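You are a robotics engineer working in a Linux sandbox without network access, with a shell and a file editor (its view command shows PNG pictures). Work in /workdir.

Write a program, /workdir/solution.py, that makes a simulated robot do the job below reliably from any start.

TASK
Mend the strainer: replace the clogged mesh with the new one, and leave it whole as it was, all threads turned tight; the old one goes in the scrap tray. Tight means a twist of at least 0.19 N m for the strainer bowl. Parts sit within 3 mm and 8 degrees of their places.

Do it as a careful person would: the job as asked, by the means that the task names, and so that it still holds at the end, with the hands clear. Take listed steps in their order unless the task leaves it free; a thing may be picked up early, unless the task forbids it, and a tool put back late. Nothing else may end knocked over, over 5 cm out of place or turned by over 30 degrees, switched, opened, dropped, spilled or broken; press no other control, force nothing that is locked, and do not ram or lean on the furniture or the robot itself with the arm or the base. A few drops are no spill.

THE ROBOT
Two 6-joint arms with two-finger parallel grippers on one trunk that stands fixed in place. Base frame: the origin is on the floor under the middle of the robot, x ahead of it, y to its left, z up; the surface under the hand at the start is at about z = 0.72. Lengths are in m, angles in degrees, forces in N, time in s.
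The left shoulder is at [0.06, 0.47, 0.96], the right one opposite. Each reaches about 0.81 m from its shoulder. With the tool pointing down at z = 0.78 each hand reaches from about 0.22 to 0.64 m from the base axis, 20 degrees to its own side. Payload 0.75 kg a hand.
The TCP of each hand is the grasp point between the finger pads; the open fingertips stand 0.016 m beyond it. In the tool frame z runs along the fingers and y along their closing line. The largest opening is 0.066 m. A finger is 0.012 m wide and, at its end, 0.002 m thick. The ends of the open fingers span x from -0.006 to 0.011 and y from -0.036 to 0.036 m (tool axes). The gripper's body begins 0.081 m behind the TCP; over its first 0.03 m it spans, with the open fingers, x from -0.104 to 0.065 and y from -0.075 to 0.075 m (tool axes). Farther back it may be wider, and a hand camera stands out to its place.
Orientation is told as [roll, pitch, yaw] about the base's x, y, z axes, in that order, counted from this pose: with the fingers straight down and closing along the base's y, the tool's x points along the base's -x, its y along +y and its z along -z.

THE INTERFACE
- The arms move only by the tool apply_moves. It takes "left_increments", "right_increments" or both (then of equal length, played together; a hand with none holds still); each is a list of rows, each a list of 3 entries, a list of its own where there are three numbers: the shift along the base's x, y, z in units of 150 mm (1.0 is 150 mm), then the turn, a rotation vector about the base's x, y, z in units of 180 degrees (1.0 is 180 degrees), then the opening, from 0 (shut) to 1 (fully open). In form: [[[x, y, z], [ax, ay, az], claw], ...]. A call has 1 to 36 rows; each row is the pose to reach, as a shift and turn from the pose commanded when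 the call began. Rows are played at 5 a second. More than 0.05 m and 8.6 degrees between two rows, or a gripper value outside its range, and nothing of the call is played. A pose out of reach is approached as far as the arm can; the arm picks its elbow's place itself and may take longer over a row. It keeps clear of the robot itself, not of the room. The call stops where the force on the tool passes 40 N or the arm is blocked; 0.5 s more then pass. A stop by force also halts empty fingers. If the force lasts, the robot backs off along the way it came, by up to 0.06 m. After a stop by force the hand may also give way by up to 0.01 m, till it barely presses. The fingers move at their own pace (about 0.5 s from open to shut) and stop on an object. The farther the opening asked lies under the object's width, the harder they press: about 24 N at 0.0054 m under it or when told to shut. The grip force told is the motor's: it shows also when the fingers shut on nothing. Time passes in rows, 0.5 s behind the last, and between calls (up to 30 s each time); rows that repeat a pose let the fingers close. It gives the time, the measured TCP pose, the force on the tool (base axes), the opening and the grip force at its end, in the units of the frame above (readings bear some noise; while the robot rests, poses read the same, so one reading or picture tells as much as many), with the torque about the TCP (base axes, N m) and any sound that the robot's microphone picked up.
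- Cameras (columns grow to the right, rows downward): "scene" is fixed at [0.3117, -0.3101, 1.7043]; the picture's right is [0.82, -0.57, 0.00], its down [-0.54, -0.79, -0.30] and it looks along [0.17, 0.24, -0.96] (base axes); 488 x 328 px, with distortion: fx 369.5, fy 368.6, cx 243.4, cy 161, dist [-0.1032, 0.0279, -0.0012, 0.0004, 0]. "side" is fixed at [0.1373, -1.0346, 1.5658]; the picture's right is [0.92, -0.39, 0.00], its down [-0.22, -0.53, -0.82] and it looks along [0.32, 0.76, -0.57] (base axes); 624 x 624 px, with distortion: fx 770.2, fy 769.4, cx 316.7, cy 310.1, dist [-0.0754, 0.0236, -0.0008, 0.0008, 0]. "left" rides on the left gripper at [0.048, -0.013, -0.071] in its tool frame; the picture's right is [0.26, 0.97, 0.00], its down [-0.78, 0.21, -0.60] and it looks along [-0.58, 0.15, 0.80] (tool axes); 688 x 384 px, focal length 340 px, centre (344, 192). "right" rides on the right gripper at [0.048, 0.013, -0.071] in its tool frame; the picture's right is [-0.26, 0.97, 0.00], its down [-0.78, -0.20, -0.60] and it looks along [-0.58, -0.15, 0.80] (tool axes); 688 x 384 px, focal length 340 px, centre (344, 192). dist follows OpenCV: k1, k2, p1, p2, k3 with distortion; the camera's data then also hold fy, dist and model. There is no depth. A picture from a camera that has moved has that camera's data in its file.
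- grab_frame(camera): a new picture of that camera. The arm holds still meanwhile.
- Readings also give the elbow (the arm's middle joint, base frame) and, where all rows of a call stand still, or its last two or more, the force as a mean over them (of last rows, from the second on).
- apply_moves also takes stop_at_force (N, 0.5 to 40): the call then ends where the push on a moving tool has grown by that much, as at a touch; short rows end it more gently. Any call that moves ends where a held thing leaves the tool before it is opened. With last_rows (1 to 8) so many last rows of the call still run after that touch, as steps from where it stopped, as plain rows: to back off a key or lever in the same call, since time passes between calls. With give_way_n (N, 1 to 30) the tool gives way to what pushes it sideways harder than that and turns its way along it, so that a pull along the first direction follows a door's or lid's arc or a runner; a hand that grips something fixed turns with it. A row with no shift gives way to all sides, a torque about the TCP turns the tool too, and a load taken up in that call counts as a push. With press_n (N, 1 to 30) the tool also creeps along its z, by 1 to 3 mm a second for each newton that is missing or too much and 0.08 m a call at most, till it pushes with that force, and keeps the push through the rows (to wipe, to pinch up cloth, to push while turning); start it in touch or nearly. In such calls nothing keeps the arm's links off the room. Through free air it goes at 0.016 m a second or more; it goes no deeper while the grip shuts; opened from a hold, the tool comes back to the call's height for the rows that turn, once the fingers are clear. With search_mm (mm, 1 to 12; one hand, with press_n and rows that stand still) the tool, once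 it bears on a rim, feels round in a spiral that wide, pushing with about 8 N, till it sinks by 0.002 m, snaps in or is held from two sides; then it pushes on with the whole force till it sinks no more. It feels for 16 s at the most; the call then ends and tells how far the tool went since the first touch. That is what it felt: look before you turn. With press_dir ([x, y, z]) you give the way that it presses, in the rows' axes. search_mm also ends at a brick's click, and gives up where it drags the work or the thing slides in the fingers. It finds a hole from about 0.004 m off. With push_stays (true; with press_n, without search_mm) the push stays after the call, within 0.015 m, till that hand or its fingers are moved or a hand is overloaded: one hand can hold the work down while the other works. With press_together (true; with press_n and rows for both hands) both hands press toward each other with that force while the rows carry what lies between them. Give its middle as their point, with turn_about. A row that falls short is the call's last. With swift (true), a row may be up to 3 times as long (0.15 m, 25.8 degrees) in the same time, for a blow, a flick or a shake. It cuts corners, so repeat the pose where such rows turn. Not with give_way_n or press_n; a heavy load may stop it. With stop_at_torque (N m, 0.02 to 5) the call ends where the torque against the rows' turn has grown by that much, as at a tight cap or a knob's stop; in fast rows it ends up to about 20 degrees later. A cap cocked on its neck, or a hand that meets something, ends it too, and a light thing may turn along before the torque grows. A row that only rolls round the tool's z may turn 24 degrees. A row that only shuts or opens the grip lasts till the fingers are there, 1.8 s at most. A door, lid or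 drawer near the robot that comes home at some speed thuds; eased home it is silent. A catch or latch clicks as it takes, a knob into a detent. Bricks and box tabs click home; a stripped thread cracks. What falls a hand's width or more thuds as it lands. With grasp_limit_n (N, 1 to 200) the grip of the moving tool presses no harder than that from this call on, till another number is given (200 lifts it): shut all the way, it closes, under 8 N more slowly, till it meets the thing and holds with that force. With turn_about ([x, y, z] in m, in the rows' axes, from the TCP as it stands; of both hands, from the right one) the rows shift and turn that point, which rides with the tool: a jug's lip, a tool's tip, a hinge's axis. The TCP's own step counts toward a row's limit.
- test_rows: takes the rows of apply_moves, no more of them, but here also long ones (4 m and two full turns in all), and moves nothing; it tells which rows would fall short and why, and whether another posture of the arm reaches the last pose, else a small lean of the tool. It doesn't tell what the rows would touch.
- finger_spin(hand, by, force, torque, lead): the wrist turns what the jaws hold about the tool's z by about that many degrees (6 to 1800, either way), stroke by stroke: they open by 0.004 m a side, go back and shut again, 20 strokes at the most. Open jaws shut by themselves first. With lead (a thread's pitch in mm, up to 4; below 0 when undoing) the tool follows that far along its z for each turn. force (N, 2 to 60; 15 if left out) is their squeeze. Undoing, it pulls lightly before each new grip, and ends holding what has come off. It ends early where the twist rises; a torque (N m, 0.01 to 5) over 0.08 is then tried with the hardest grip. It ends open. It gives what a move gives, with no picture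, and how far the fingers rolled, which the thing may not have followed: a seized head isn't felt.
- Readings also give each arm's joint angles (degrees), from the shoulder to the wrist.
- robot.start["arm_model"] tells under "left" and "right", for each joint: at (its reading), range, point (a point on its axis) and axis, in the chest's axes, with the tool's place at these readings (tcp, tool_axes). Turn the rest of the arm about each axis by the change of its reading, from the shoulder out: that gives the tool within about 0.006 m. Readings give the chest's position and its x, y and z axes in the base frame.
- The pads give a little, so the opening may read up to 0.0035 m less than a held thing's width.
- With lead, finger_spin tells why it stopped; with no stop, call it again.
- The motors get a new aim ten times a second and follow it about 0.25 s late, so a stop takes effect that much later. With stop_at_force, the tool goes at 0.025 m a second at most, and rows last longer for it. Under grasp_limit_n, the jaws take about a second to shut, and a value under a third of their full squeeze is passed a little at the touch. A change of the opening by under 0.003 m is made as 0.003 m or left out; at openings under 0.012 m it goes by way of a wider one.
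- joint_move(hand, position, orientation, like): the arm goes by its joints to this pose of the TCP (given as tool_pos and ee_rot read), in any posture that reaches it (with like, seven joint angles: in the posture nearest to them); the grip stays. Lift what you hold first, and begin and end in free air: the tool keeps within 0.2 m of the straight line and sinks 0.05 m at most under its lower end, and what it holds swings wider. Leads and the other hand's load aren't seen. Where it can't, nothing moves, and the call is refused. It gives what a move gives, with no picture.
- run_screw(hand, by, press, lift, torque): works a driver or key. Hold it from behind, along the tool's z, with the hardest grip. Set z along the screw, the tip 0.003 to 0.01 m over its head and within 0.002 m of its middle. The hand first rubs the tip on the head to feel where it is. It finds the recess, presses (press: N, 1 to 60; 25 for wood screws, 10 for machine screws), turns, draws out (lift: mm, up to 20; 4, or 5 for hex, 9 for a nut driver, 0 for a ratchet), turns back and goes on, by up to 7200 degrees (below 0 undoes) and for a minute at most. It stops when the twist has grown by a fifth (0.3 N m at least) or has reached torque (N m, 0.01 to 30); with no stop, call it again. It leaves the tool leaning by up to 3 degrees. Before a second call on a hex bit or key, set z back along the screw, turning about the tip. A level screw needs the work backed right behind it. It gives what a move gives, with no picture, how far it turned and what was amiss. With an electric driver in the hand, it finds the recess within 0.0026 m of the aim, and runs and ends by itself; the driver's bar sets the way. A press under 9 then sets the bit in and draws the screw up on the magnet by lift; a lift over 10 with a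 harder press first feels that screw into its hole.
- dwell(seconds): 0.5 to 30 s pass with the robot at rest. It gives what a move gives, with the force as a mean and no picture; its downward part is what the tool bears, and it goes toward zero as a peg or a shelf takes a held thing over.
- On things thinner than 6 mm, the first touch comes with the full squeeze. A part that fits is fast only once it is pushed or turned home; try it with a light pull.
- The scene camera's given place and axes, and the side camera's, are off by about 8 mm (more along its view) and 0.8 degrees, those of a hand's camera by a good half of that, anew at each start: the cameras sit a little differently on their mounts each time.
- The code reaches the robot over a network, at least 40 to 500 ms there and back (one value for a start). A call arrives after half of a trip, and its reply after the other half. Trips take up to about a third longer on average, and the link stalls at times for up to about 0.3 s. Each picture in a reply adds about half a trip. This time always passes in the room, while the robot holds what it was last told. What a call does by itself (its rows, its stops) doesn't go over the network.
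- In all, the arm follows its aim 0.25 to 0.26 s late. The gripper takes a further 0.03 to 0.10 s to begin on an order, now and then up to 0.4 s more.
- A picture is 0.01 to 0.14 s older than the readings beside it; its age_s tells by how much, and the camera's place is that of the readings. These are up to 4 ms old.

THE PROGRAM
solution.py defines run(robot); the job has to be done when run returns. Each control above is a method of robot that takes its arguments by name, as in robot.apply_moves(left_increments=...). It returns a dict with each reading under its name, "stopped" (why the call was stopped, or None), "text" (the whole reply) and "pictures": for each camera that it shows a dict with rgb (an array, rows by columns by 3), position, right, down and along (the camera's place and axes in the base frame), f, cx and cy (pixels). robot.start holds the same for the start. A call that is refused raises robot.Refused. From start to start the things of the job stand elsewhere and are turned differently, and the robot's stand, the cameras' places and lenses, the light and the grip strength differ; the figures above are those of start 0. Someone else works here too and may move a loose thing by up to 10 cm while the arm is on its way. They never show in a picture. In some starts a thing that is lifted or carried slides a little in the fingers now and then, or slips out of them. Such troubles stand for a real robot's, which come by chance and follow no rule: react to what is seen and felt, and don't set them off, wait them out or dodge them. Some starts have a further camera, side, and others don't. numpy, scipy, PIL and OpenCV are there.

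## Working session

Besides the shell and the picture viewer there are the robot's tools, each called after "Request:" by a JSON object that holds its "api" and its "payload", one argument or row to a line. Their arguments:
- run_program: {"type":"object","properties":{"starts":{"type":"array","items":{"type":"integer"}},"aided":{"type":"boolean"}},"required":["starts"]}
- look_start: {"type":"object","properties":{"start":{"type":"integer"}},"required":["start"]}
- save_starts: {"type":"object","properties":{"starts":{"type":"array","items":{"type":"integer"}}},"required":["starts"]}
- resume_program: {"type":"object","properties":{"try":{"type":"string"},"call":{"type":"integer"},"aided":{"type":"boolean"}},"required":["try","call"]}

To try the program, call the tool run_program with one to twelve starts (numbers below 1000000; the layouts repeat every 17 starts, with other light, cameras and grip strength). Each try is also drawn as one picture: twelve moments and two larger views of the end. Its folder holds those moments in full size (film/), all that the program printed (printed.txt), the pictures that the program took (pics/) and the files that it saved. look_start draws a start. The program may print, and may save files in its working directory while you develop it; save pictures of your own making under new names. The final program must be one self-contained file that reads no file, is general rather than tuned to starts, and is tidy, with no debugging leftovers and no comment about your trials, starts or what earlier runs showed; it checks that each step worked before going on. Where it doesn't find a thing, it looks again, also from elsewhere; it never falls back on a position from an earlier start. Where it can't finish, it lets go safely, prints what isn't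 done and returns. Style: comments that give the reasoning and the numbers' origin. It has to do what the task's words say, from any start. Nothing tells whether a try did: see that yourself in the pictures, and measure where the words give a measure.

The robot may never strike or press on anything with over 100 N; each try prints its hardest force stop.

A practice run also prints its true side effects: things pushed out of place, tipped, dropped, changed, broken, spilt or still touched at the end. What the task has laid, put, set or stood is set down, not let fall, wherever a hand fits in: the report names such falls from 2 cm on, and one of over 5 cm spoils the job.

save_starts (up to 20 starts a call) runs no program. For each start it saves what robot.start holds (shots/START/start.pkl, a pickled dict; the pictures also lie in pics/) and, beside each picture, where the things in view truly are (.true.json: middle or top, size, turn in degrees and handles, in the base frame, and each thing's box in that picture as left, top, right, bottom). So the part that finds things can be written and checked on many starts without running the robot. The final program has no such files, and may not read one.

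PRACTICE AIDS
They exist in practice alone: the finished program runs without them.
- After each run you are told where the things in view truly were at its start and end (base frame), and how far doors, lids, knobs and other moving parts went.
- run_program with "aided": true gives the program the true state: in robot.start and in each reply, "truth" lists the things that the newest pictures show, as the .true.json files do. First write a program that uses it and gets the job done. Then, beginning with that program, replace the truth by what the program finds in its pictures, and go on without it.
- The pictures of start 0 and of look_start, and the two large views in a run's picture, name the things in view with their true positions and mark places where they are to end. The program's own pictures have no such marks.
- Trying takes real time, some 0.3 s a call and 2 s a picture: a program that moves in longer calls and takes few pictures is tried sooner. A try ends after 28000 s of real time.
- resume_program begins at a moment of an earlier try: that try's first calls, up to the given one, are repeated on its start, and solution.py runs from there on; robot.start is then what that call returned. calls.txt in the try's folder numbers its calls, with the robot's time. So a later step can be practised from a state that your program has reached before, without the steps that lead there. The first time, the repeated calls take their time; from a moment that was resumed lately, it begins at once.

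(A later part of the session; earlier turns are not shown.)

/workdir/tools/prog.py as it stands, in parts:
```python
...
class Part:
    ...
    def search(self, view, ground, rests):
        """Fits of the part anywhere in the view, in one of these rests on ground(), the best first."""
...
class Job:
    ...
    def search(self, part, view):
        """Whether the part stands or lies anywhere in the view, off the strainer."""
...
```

View /workdir/view/m.png

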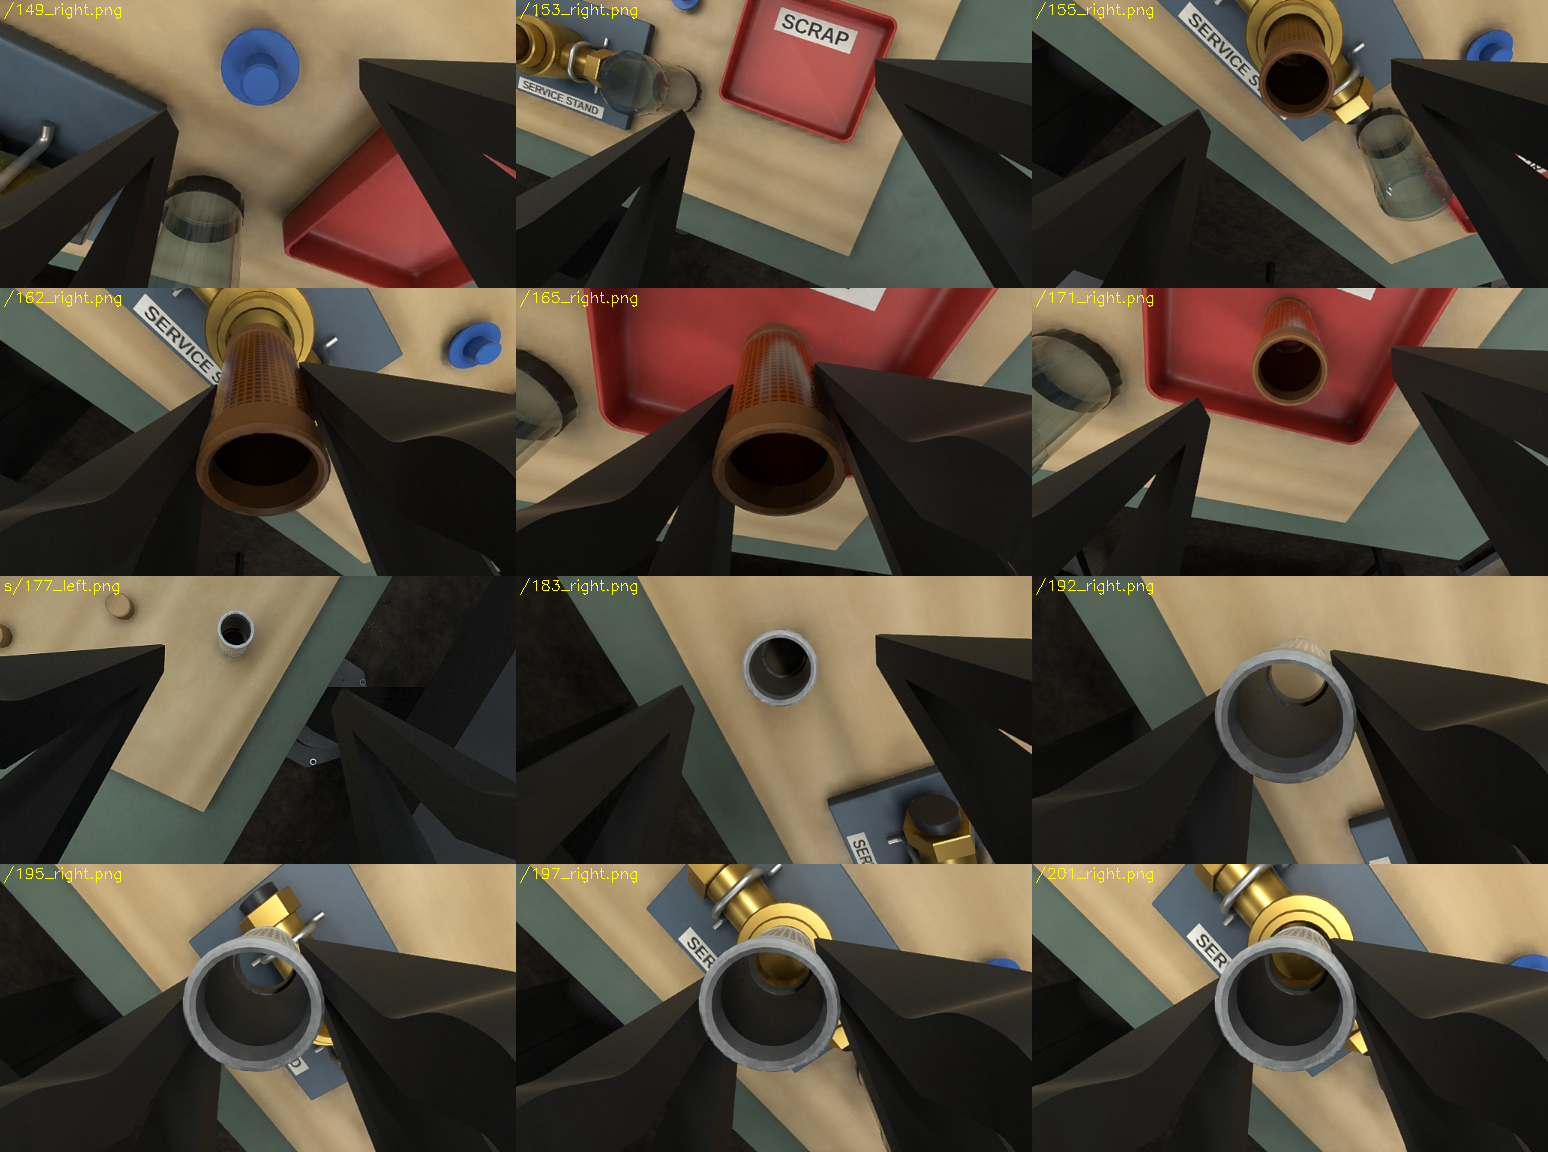

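Request:
{"api": "run_program", "payload": {
  "starts": [365,366,367,368,369,370,371,372,373,374,375,376]
}}

```text
start 365: the program ran to its end; ended at 984 s after 359 calls; force stops 0; side effects: none; picture: runs/056_start365/film.png
truly, at the start (base frame, m): new mesh middle [0.431, 0.089, 0.765], turned 29.0 degrees; mesh plug middle [0.413, -0.03, 0.852], turned -90.0 degrees; strainer bowl middle [0.413, -0.03, 0.831], turned -90.0 degrees; clogged mesh middle [0.413, -0.03, 0.815], turned -90.0 degrees; scrap tray top [0.483, -0.28, 0.736], turned -90.0 degrees; strainer stand middle [0.413, -0.03, 0.765], turned -90.0 degrees; strainer kit board middle [0.453, -0.03, 0.732], turned -90.0 degrees; scrap tray middle [0.483, -0.28, 0.744], turned -90.0 degrees
truly, at the end (base frame, m): new mesh middle [0.413, -0.029, 0.815], turned 22.0 degrees; mesh plug middle [0.413, -0.029, 0.852], turned -161.0 degrees; strainer bowl middle [0.413, -0.03, 0.831], turned -48.0 degrees; clogged mesh middle [0.482, -0.278, 0.769], turned -118.0 degrees; scrap tray top [0.484, -0.28, 0.736], turned -90.0 degrees; blue thermometer middle [0.548, 0.474, 0.743], turned -90.0 degrees; red thermometer middle [0.548, 0.546, 0.743], turned -90.0 degrees; blue valve cap middle [0.533, 0.615, 0.735], turned -90.0 degrees; square parts block middle [0.579, 0.51, 0.733], turned -90.0 degrees; air vent middle [0.61, 0.474, 0.762], turned -90.0 degrees; air vent middle [0.61, 0.546, 0.762], turned -90.0 degrees; scrap tray middle [0.484, -0.28, 0.744], turned -90.0 degrees; blue valve cap middle [0.533, 0.68, 0.735], turned -90.0 degrees; blue valve cap middle [0.598, 0.615, 0.735], turned -90.0 degrees; blue valve cap middle [0.598, 0.68, 0.735], turned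 -90.0 degrees
The strainer is mended.

start 366: the program ran to its end; ended at 1118 s after 458 calls; force stops 0; side effects: none; picture: runs/056_start366/film.png
truly, at the start (base frame, m): new mesh middle [0.449, 0.17, 0.765], turned 36.0 degrees; mesh plug middle [0.463, -0.03, 0.852], turned -90.0 degrees; strainer bowl middle [0.463, -0.03, 0.831], turned -90.0 degrees; clogged mesh middle [0.463, -0.03, 0.815], turned -90.0 degrees; scrap tray top [0.533, -0.28, 0.736], turned -90.0 degrees; strainer stand middle [0.463, -0.03, 0.765], turned -90.0 degrees; scrap tray middle [0.533, -0.28, 0.744], turned -90.0 degrees; strainer kit board middle [0.503, -0.03, 0.732], turned -90.0 degrees
truly, at the end (base frame, m): new mesh middle [0.463, -0.031, 0.815], turned 30.0 degrees; mesh plug middle [0.463, -0.031, 0.852], turned 11.0 degrees; strainer bowl middle [0.462, -0.031, 0.831], turned 55.0 degrees; clogged mesh middle [0.533, -0.277, 0.769], turned -116.0 degrees; scrap tray top [0.534, -0.279, 0.736], turned -90.0 degrees; blue thermometer middle [0.598, 0.474, 0.743], turned -90.0 degrees; red thermometer middle [0.598, 0.546, 0.743], turned -90.0 degrees; blue valve cap middle [0.583, 0.615, 0.735], turned -90.0 degrees; scrap tray middle [0.534, -0.279, 0.744], turned -90.0 degrees; square parts block middle [0.629, 0.51, 0.733], turned -90.0 degrees; blue valve cap middle [0.583, 0.68, 0.735], turned -90.0 degrees; air vent middle [0.66, 0.474, 0.762], turned -90.0 degrees; air vent middle [0.66, 0.546, 0.762], turned -90.0 degrees; blue valve cap middle [0.648, 0.615, 0.735], turned -90.0 degrees
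Trying again: something has been moved.
The strainer is mended.

start 367: the program ran to its end; ended at 1033 s after 374 calls; force stops 0; side effects: none; picture: runs/056_start367/film.png
truly, at the start (base frame, m): new mesh middle [0.547, 0.312, 0.765], turned -143.0 degrees; mesh plug middle [0.463, 0.07, 0.852], turned -90.0 degrees; strainer bowl middle [0.463, 0.07, 0.831], turned -90.0 degrees; clogged mesh middle [0.463, 0.07, 0.815], turned -90.0 degrees; scrap tray top [0.533, -0.18, 0.736], turned -90.0 degrees; strainer stand middle [0.463, 0.07, 0.765], turned -90.0 degrees; scrap tray middle [0.533, -0.18, 0.744], turned -90.0 degrees; strainer kit board middle [0.503, 0.07, 0.732], turned -90.0 degrees
truly, at the end (base frame, m): new mesh middle [0.464, 0.07, 0.815], turned -170.0 degrees; mesh plug middle [0.464, 0.07, 0.852], turned 174.0 degrees; strainer bowl middle [0.463, 0.07, 0.831], turned -71.0 degrees; clogged mesh middle [0.534, -0.178, 0.769], turned -112.0 degrees; scrap tray top [0.533, -0.18, 0.736], turned -90.0 degrees; blue thermometer middle [0.598, 0.574, 0.743], turned -90.0 degrees; red thermometer middle [0.598, 0.646, 0.743], turned -90.0 degrees; air vent middle [0.66, 0.574, 0.762], turned -90.0 degrees; square parts block middle [0.629, 0.61, 0.733], turned -90.0 degrees; blue valve cap middle [0.583, 0.715, 0.735], turned -90.0 degrees; air vent middle [0.66, 0.646, 0.762], turned -90.0 degrees
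The strainer is mended.

start 368: the program ran to its end; ended at 1003 s after 373 calls; force stops 0; side effects: none; picture: runs/056_start368/film.png
truly, at the start (base frame, m): new mesh middle [0.464, 0.237, 0.765], turned 158.0 degrees; mesh plug middle [0.413, -0.03, 0.852], turned -90.0 degrees; strainer bowl middle [0.413, -0.03, 0.831], turned -90.0 degrees; clogged mesh middle [0.413, -0.03, 0.815], turned -90.0 degrees; scrap tray top [0.483, -0.28, 0.736], turned -90.0 degrees; scrap tray middle [0.483, -0.28, 0.744], turned -90.0 degrees; strainer stand middle [0.413, -0.03, 0.765], turned -90.0 degrees; strainer kit board middle [0.453, -0.03, 0.732], turned -90.0 degrees
truly, at the end (base frame, m): new mesh middle [0.413, -0.03, 0.815], turned 133.0 degrees; mesh plug middle [0.413, -0.03, 0.852], turned -160.0 degrees; strainer bowl middle [0.413, -0.03, 0.831], turned -66.0 degrees; clogged mesh middle [0.482, -0.278, 0.769], turned -118.0 degrees; scrap tray top [0.483, -0.28, 0.736], turned -90.0 degrees; blue thermometer middle [0.548, 0.474, 0.743], turned -90.0 degrees; red thermometer middle [0.548, 0.546, 0.743], turned -90.0 degrees; blue valve cap middle [0.533, 0.615, 0.735], turned -90.0 degrees; square parts block middle [0.579, 0.51, 0.733], turned -90.0 degrees; air vent middle [0.61, 0.474, 0.762], turned -90.0 degrees; air vent middle [0.61, 0.546, 0.762], turned -90.0 degrees; scrap tray middle [0.483, -0.28, 0.744], turned -90.0 degrees; blue valve cap middle [0.533, 0.68, 0.735], turned -90.0 degrees; blue valve cap middle [0.598, 0.615, 0.735], turned -90.0 degrees; blue valve cap middle [0.598, 0.68, 0.735], turned -90.0 degrees
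Trying again: the bowl has slid in the fingers.
The strainer is mended.

start 369: the program ran to its end; ended at 1243 s after 458 calls; force stops 0; side effects: none; picture: runs/056_start369/film.png
truly, at the start (base frame, m): new mesh middle [0.516, 0.119, 0.765], turned -72.0 degrees; mesh plug middle [0.463, -0.03, 0.852], turned -90.0 degrees; strainer bowl middle [0.463, -0.03, 0.831], turned -90.0 degrees; clogged mesh middle [0.463, -0.03, 0.815], turned -90.0 degrees; scrap tray top [0.533, -0.28, 0.736], turned -90.0 degrees; strainer stand middle [0.463, -0.03, 0.765], turned -90.0 degrees; strainer kit board middle [0.503, -0.03, 0.732], turned -90.0 degrees; scrap tray middle [0.533, -0.28, 0.744], turned -90.0 degrees
truly, at the end (base frame, m): new mesh middle [0.464, -0.029, 0.815], turned -85.0 degrees; mesh plug middle [0.464, -0.029, 0.852], turned 171.0 degrees; strainer bowl middle [0.464, -0.029, 0.831], turned 130.0 degrees; clogged mesh middle [0.534, -0.278, 0.769], turned -117.0 degrees; scrap tray top [0.534, -0.279, 0.736], turned -90.0 degrees; blue thermometer middle [0.598, 0.474, 0.743], turned -90.0 degrees; red thermometer middle [0.598, 0.546, 0.743], turned -90.0 degrees; blue valve cap middle [0.583, 0.615, 0.735], turned -90.0 degrees; scrap tray middle [0.534, -0.279, 0.744], turned -90.0 degrees; square parts block middle [0.629, 0.51, 0.733], turned -90.0 degrees; blue valve cap middle [0.583, 0.68, 0.735], turned -90.0 degrees; air vent middle [0.66, 0.474, 0.762], turned -90.0 degrees; air vent middle [0.66, 0.546, 0.762], turned -90.0 degrees; blue valve cap middle [0.648, 0.615, 0.735], turned -90.0 degrees
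The strainer is mended.

start 370: the program ran to its end; ended at 878 s after 341 calls; force stops 0; side effects: none; picture: runs/056_start370/film.png
truly, at the start (base frame, m): new mesh middle [0.366, 0.063, 0.765], turned -146.0 degrees; mesh plug middle [0.413, -0.13, 0.852], turned -90.0 degrees; strainer bowl middle [0.413, -0.13, 0.831], turned -90.0 degrees; clogged mesh middle [0.413, -0.13, 0.815], turned -90.0 degrees; scrap tray top [0.483, -0.38, 0.736], turned -90.0 degrees; scrap tray middle [0.483, -0.38, 0.744], turned -90.0 degrees; strainer stand middle [0.413, -0.13, 0.765], turned -90.0 degrees; strainer kit board middle [0.453, -0.13, 0.732], turned -90.0 degrees
truly, at the end (base frame, m): new mesh middle [0.413, -0.13, 0.815], turned -162.0 degrees; mesh plug middle [0.412, -0.13, 0.852], turned -89.0 degrees; strainer bowl middle [0.413, -0.13, 0.831], turned -66.0 degrees; clogged mesh middle [0.483, -0.377, 0.769], turned -122.0 degrees; scrap tray top [0.483, -0.38, 0.736], turned -90.0 degrees; scrap tray middle [0.483, -0.38, 0.744], turned -90.0 degrees; red thermometer middle [0.548, 0.446, 0.743], turned -90.0 degrees; blue thermometer middle [0.548, 0.374, 0.743], turned -90.0 degrees; square parts block middle [0.579, 0.41, 0.733], turned -90.0 degrees; air vent middle [0.61, 0.374, 0.762], turned -90.0 degrees
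The strainer is mended.

start 371: the program ran to its end; ended at 1307 s after 450 calls; force stops 0; side effects: none; picture: runs/056_start371/film.png
truly, at the start (base frame, m): new mesh middle [0.478, 0.171, 0.765], turned 101.0 degrees; mesh plug middle [0.463, -0.08, 0.852], turned -90.0 degrees; strainer bowl middle [0.463, -0.08, 0.831], turned -90.0 degrees; clogged mesh middle [0.463, -0.08, 0.815], turned -90.0 degrees; scrap tray top [0.533, -0.33, 0.736], turned -90.0 degrees; strainer stand middle [0.463, -0.08, 0.765], turned -90.0 degrees; strainer kit board middle [0.503, -0.08, 0.732], turned -90.0 degrees; scrap tray middle [0.533, -0.33, 0.744], turned -90.0 degrees
truly, at the end (base frame, m): new mesh middle [0.463, -0.08, 0.815], turned 92.0 degrees; mesh plug middle [0.463, -0.079, 0.852], turned 8.0 degrees; strainer bowl middle [0.463, -0.08, 0.831], turned 120.0 degrees; clogged mesh middle [0.532, -0.329, 0.769], turned -118.0 degrees; scrap tray top [0.533, -0.33, 0.736], turned -90.0 degrees; red thermometer middle [0.598, 0.496, 0.743], turned -90.0 degrees; scrap tray middle [0.533, -0.33, 0.744], turned -90.0 degrees; blue valve cap middle [0.583, 0.565, 0.735], turned -90.0 degrees; blue thermometer middle [0.598, 0.424, 0.743], turned -90.0 degrees; blue valve cap middle [0.583, 0.63, 0.735], turned -90.0 degrees; square parts block middle [0.629, 0.46, 0.733], turned -90.0 degrees; air vent middle [0.66, 0.496, 0.762], turned -90.0 degrees; air vent middle [0.66, 0.424, 0.762], turned -90.0 degrees; blue valve cap middle [0.648, 0.565, 0.735], turned -90.0 degrees; blue valve cap middle [0.648, 0.63, 0.735], turned -90.0 degrees
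The strainer is mended.

start 372: the program ran to its end; ended at 934 s after 349 calls; force stops 0; side effects: none; picture: runs/056_start372/film.png
truly, at the start (base frame, m): new mesh middle [0.478, 0.123, 0.765], turned -132.0 degrees; mesh plug middle [0.413, -0.03, 0.852], turned -90.0 degrees; strainer bowl middle [0.413, -0.03, 0.831], turned -90.0 degrees; clogged mesh middle [0.413, -0.03, 0.815], turned -90.0 degrees; scrap tray top [0.483, -0.28, 0.736], turned -90.0 degrees; strainer stand middle [0.413, -0.03, 0.765], turned -90.0 degrees; strainer kit board middle [0.453, -0.03, 0.732], turned -90.0 degrees; scrap tray middle [0.483, -0.28, 0.744], turned -90.0 degrees
truly, at the end (base frame, m): new mesh middle [0.413, -0.03, 0.815], turned -148.0 degrees; mesh plug middle [0.413, -0.03, 0.852], turned 4.0 degrees; strainer bowl middle [0.413, -0.03, 0.831], turned -29.0 degrees; clogged mesh middle [0.482, -0.277, 0.769], turned -118.0 degrees; scrap tray top [0.483, -0.28, 0.736], turned -90.0 degrees; blue thermometer middle [0.548, 0.474, 0.743], turned -90.0 degrees; red thermometer middle [0.548, 0.546, 0.743], turned -90.0 degrees; blue valve cap middle [0.533, 0.615, 0.735], turned -90.0 degrees; square parts block middle [0.579, 0.51, 0.733], turned -90.0 degrees; scrap tray middle [0.483, -0.28, 0.744], turned -90.0 degrees; air vent middle [0.61, 0.474, 0.762], turned -90.0 degrees; air vent middle [0.61, 0.546, 0.762], turned -90.0 degrees; blue valve cap middle [0.533, 0.68, 0.735], turned -90.0 degrees; blue valve cap middle [0.598, 0.615, 0.735], turned -90.0 degrees; blue valve cap middle [0.598, 0.68, 0.735], turned -90.0 degrees
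The strainer is mended.

start 373: the program ran to its end; ended at 1039 s after 363 calls; force stops 0; side effects: none; picture: runs/056_start373/film.png
truly, at the start (base frame, m): new mesh middle [0.48, 0.043, 0.765], turned 107.0 degrees; mesh plug middle [0.463, -0.08, 0.852], turned -90.0 degrees; strainer bowl middle [0.463, -0.08, 0.831], turned -90.0 degrees; clogged mesh middle [0.463, -0.08, 0.815], turned -90.0 degrees; scrap tray top [0.533, -0.33, 0.736], turned -90.0 degrees; strainer stand middle [0.463, -0.08, 0.765], turned -90.0 degrees; strainer kit board middle [0.503, -0.08, 0.732], turned -90.0 degrees; scrap tray middle [0.533, -0.33, 0.744], turned -90.0 degrees
truly, at the end (base frame, m): new mesh middle [0.464, -0.079, 0.815], turned 97.0 degrees; mesh plug middle [0.464, -0.079, 0.852], turned 5.0 degrees; strainer bowl middle [0.463, -0.079, 0.831], turned -68.0 degrees; clogged mesh middle [0.532, -0.326, 0.769], turned -118.0 degrees; scrap tray top [0.533, -0.33, 0.736], turned -90.0 degrees; scrap tray middle [0.533, -0.33, 0.744], turned -90.0 degrees; red thermometer middle [0.598, 0.496, 0.743], turned -90.0 degrees; blue valve cap middle [0.583, 0.565, 0.735], turned -90.0 degrees; blue thermometer middle [0.598, 0.424, 0.743], turned -90.0 degrees; blue valve cap middle [0.583, 0.63, 0.735], turned -90.0 degrees; square parts block middle [0.629, 0.46, 0.733], turned -90.0 degrees; air vent middle [0.66, 0.496, 0.762], turned -90.0 degrees; air vent middle [0.66, 0.424, 0.762], turned -90.0 degrees; blue valve cap middle [0.648, 0.565, 0.735], turned -90.0 degrees; blue valve cap middle [0.648, 0.63, 0.735], turned -90.0 degrees
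Trying again: something has been moved.
The strainer is mended.

start 374: the program ran to its end; ended at 1179 s after 430 calls; force stops 0; side effects: none; picture: runs/056_start374/film.png
truly, at the start (base frame, m): new mesh middle [0.463, 0.127, 0.765], turned 153.0 degrees; mesh plug middle [0.513, -0.08, 0.852], turned -90.0 degrees; strainer bowl middle [0.513, -0.08, 0.831], turned -90.0 degrees; clogged mesh middle [0.513, -0.08, 0.815], turned -90.0 degrees; scrap tray top [0.583, -0.33, 0.736], turned -90.0 degrees; strainer stand middle [0.513, -0.08, 0.765], turned -90.0 degrees; strainer kit board middle [0.553, -0.08, 0.732], turned -90.0 degrees
truly, at the end (base frame, m): new mesh middle [0.514, -0.078, 0.815], turned 142.0 degrees; mesh plug middle [0.514, -0.077, 0.852], turned -89.0 degrees; strainer bowl middle [0.514, -0.078, 0.831], turned 134.0 degrees; clogged mesh middle [0.582, -0.327, 0.769], turned -115.0 degrees; scrap tray top [0.584, -0.329, 0.736], turned -90.0 degrees; scrap tray middle [0.584, -0.329, 0.744], turned -90.0 degrees; red thermometer middle [0.648, 0.496, 0.743], turned -90.0 degrees; blue valve cap middle [0.633, 0.565, 0.735], turned -90.0 degrees; blue thermometer middle [0.648, 0.424, 0.743], turned -90.0 degrees; blue valve cap middle [0.633, 0.63, 0.735], turned -90.0 degrees
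Trying again: the hand has met something.
The strainer is mended.

start 375: the program ran to its end; ended at 964 s after 337 calls; force stops 0; side effects: none; picture: runs/056_start375/film.png
truly, at the start (base frame, m): new mesh middle [0.405, 0.122, 0.765], turned -11.0 degrees; mesh plug middle [0.413, -0.03, 0.852], turned -90.0 degrees; strainer bowl middle [0.413, -0.03, 0.831], turned -90.0 degrees; clogged mesh middle [0.413, -0.03, 0.815], turned -90.0 degrees; scrap tray top [0.483, -0.28, 0.736], turned -90.0 degrees; strainer stand middle [0.413, -0.03, 0.765], turned -90.0 degrees; strainer kit board middle [0.453, -0.03, 0.732], turned -90.0 degrees; scrap tray middle [0.483, -0.28, 0.744], turned -90.0 degrees
truly, at the end (base frame, m): new mesh middle [0.412, -0.031, 0.815], turned -21.0 degrees; mesh plug middle [0.412, -0.031, 0.852], turned 5.0 degrees; strainer bowl middle [0.413, -0.03, 0.831], turned -30.0 degrees; clogged mesh middle [0.484, -0.277, 0.769], turned -117.0 degrees; scrap tray top [0.483, -0.28, 0.736], turned -90.0 degrees; blue thermometer middle [0.548, 0.474, 0.743], turned -90.0 degrees; red thermometer middle [0.548, 0.546, 0.743], turned -90.0 degrees; blue valve cap middle [0.533, 0.615, 0.735], turned -90.0 degrees; square parts block middle [0.579, 0.51, 0.733], turned -90.0 degrees; scrap tray middle [0.483, -0.28, 0.744], turned -90.0 degrees; air vent middle [0.61, 0.474, 0.762], turned -90.0 degrees; air vent middle [0.61, 0.546, 0.762], turned -90.0 degrees; blue valve cap middle [0.533, 0.68, 0.735], turned -90.0 degrees; blue valve cap middle [0.598, 0.615, 0.735], turned -90.0 degrees; blue valve cap middle [0.598, 0.68, 0.735], turned -90.0 degrees
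The strainer is mended.

start 376: the program ran to its end; ended at 1014 s after 352 calls; force stops 0; side effects: none; picture: runs/056_start376/film.png
truly, at the start (base frame, m): new mesh middle [0.553, 0.086, 0.765], turned 95.0 degrees; mesh plug middle [0.463, -0.08, 0.852], turned -90.0 degrees; strainer bowl middle [0.463, -0.08, 0.831], turned -90.0 degrees; clogged mesh middle [0.463, -0.08, 0.815], turned -90.0 degrees; scrap tray top [0.533, -0.33, 0.736], turned -90.0 degrees; strainer stand middle [0.463, -0.08, 0.765], turned -90.0 degrees; strainer kit board middle [0.503, -0.08, 0.732], turned -90.0 degrees; scrap tray middle [0.533, -0.33, 0.744], turned -90.0 degrees
truly, at the end (base frame, m): new mesh middle [0.463, -0.079, 0.815], turned 81.0 degrees; mesh plug middle [0.463, -0.079, 0.852], turned 47.0 degrees; strainer bowl middle [0.463, -0.079, 0.831], turned -47.0 degrees; clogged mesh middle [0.534, -0.331, 0.769], turned -130.0 degrees; scrap tray top [0.533, -0.33, 0.736], turned -90.0 degrees; scrap tray middle [0.533, -0.33, 0.744], turned -90.0 degrees; red thermometer middle [0.598, 0.496, 0.743], turned -90.0 degrees; blue valve cap middle [0.583, 0.565, 0.735], turned -90.0 degrees; blue thermometer middle [0.598, 0.424, 0.743], turned -90.0 degrees; blue valve cap middle [0.583, 0.63, 0.735], turned -90.0 degrees; square parts block middle [0.629, 0.46, 0.733], turned -90.0 degrees; air vent middle [0.66, 0.496, 0.762], turned -90.0 degrees; air vent middle [0.66, 0.424, 0.762], turned -90.0 degrees; blue valve cap middle [0.648, 0.565, 0.735], turned -90.0 degrees
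The strainer is mended.
```

```bash
cd /workdir; for s in 374 371; do echo "## $s"; grep -n "joint_move" runs/056_start$s/calls.txt | tr '\n' ';'; echo; done; python3 - <<'E'
import glob,cv2,numpy as np,re
for s in (374,371):
    t={int(l.split()[0]):float(l.split()[1]) for l in open(f'runs/056_start{s}/calls.txt') if l.split()[0].isdigit()}
    fs=[f for f in sorted(glob.glob(f'runs/056_start{s}/pics/*.png')) if re.search('_(left|right).png',f)]
    fs=[f for f in fs if (330 if s==374 else 300)<t.get(int(re.findall(r'(\d+)_\w+\.png',f)[0]),0)<(900 if s==374 else 1050)]
    ims=[]
    for f in fs[:56]:
        n=int(re.findall(r'(\d+)_\w+\.png',f)[0]); im=cv2.resize(cv2.imread(f),(240,134),interpolation=cv2.INTER_AREA); cv2.putText(im,f'{n} {t[n]:.0f}s',(3,12),0,.45,(0,255,255),1); ims.append(im)
    ims+=[ims[0]*0]*(-len(ims)%7); cv2.imwrite(f'view/s{s}.png',np.vstack([np.hstack(ims[i:i+7]) for i in range(0,len(ims),7)])); print(len(fs))
E
```

```text
## 374
1:1 1.1 s joint_move;4:4 17.3 s joint_move;
## 371
1:1 1.2 s joint_move;4:4 16.3 s joint_move;
43
53
```

View /workdir/view/s374.png

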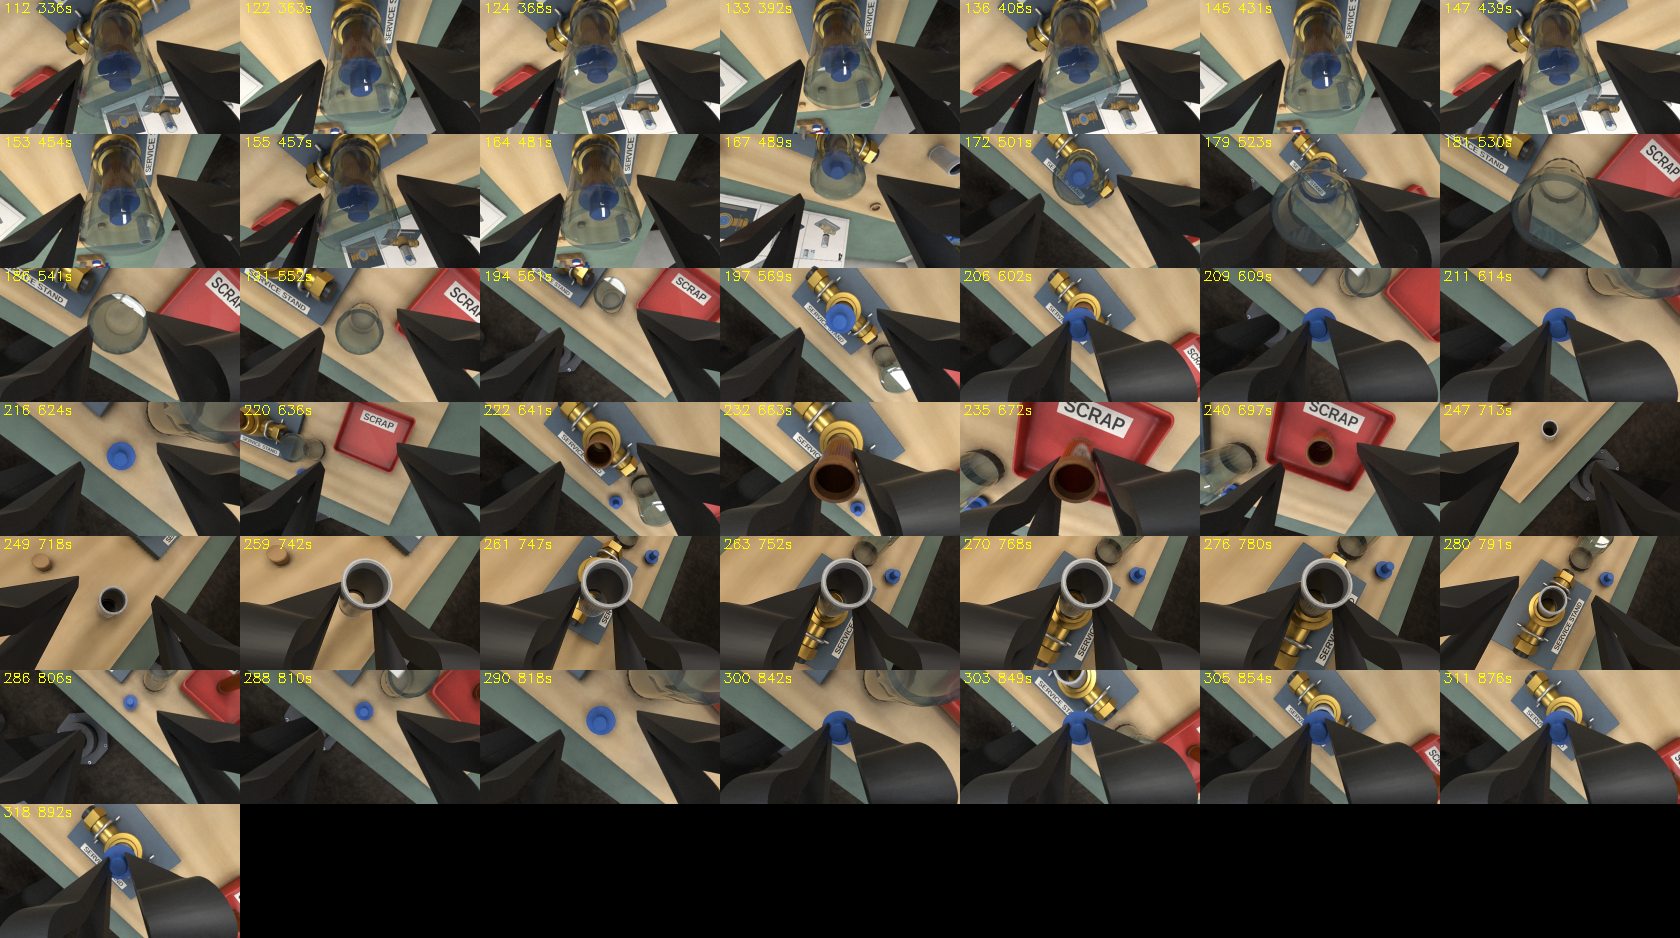

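View /workdir/view/s371.png

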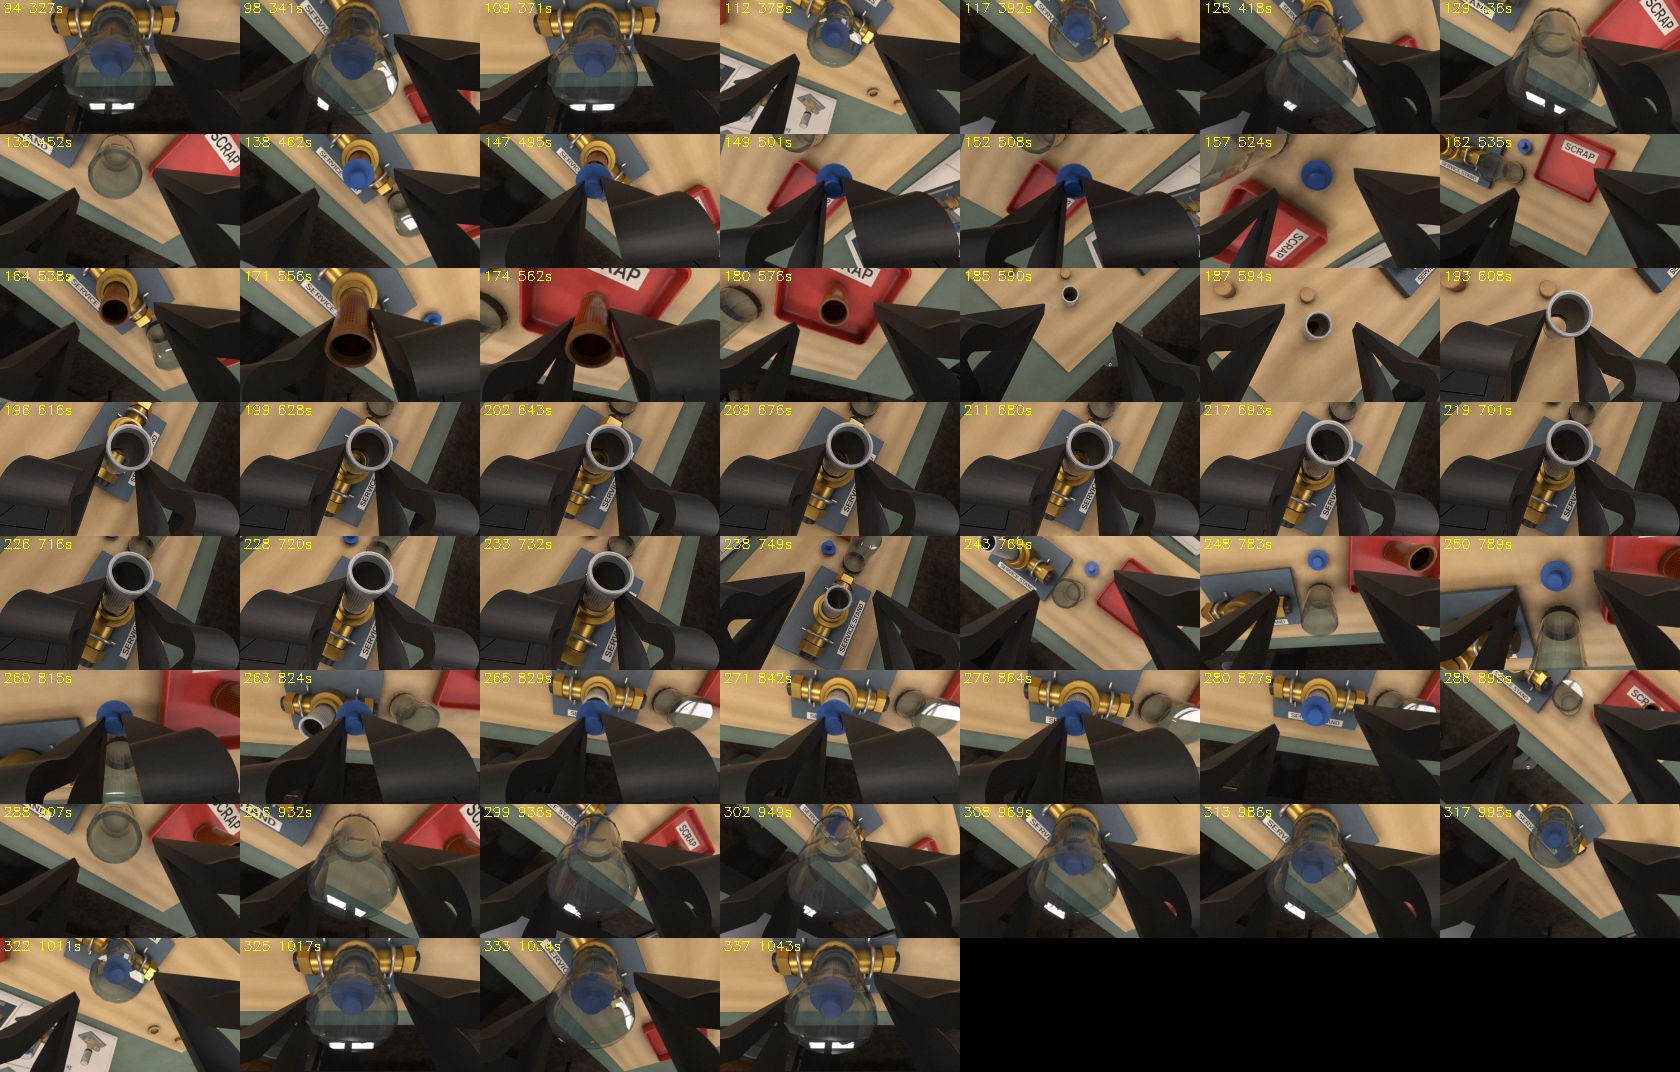

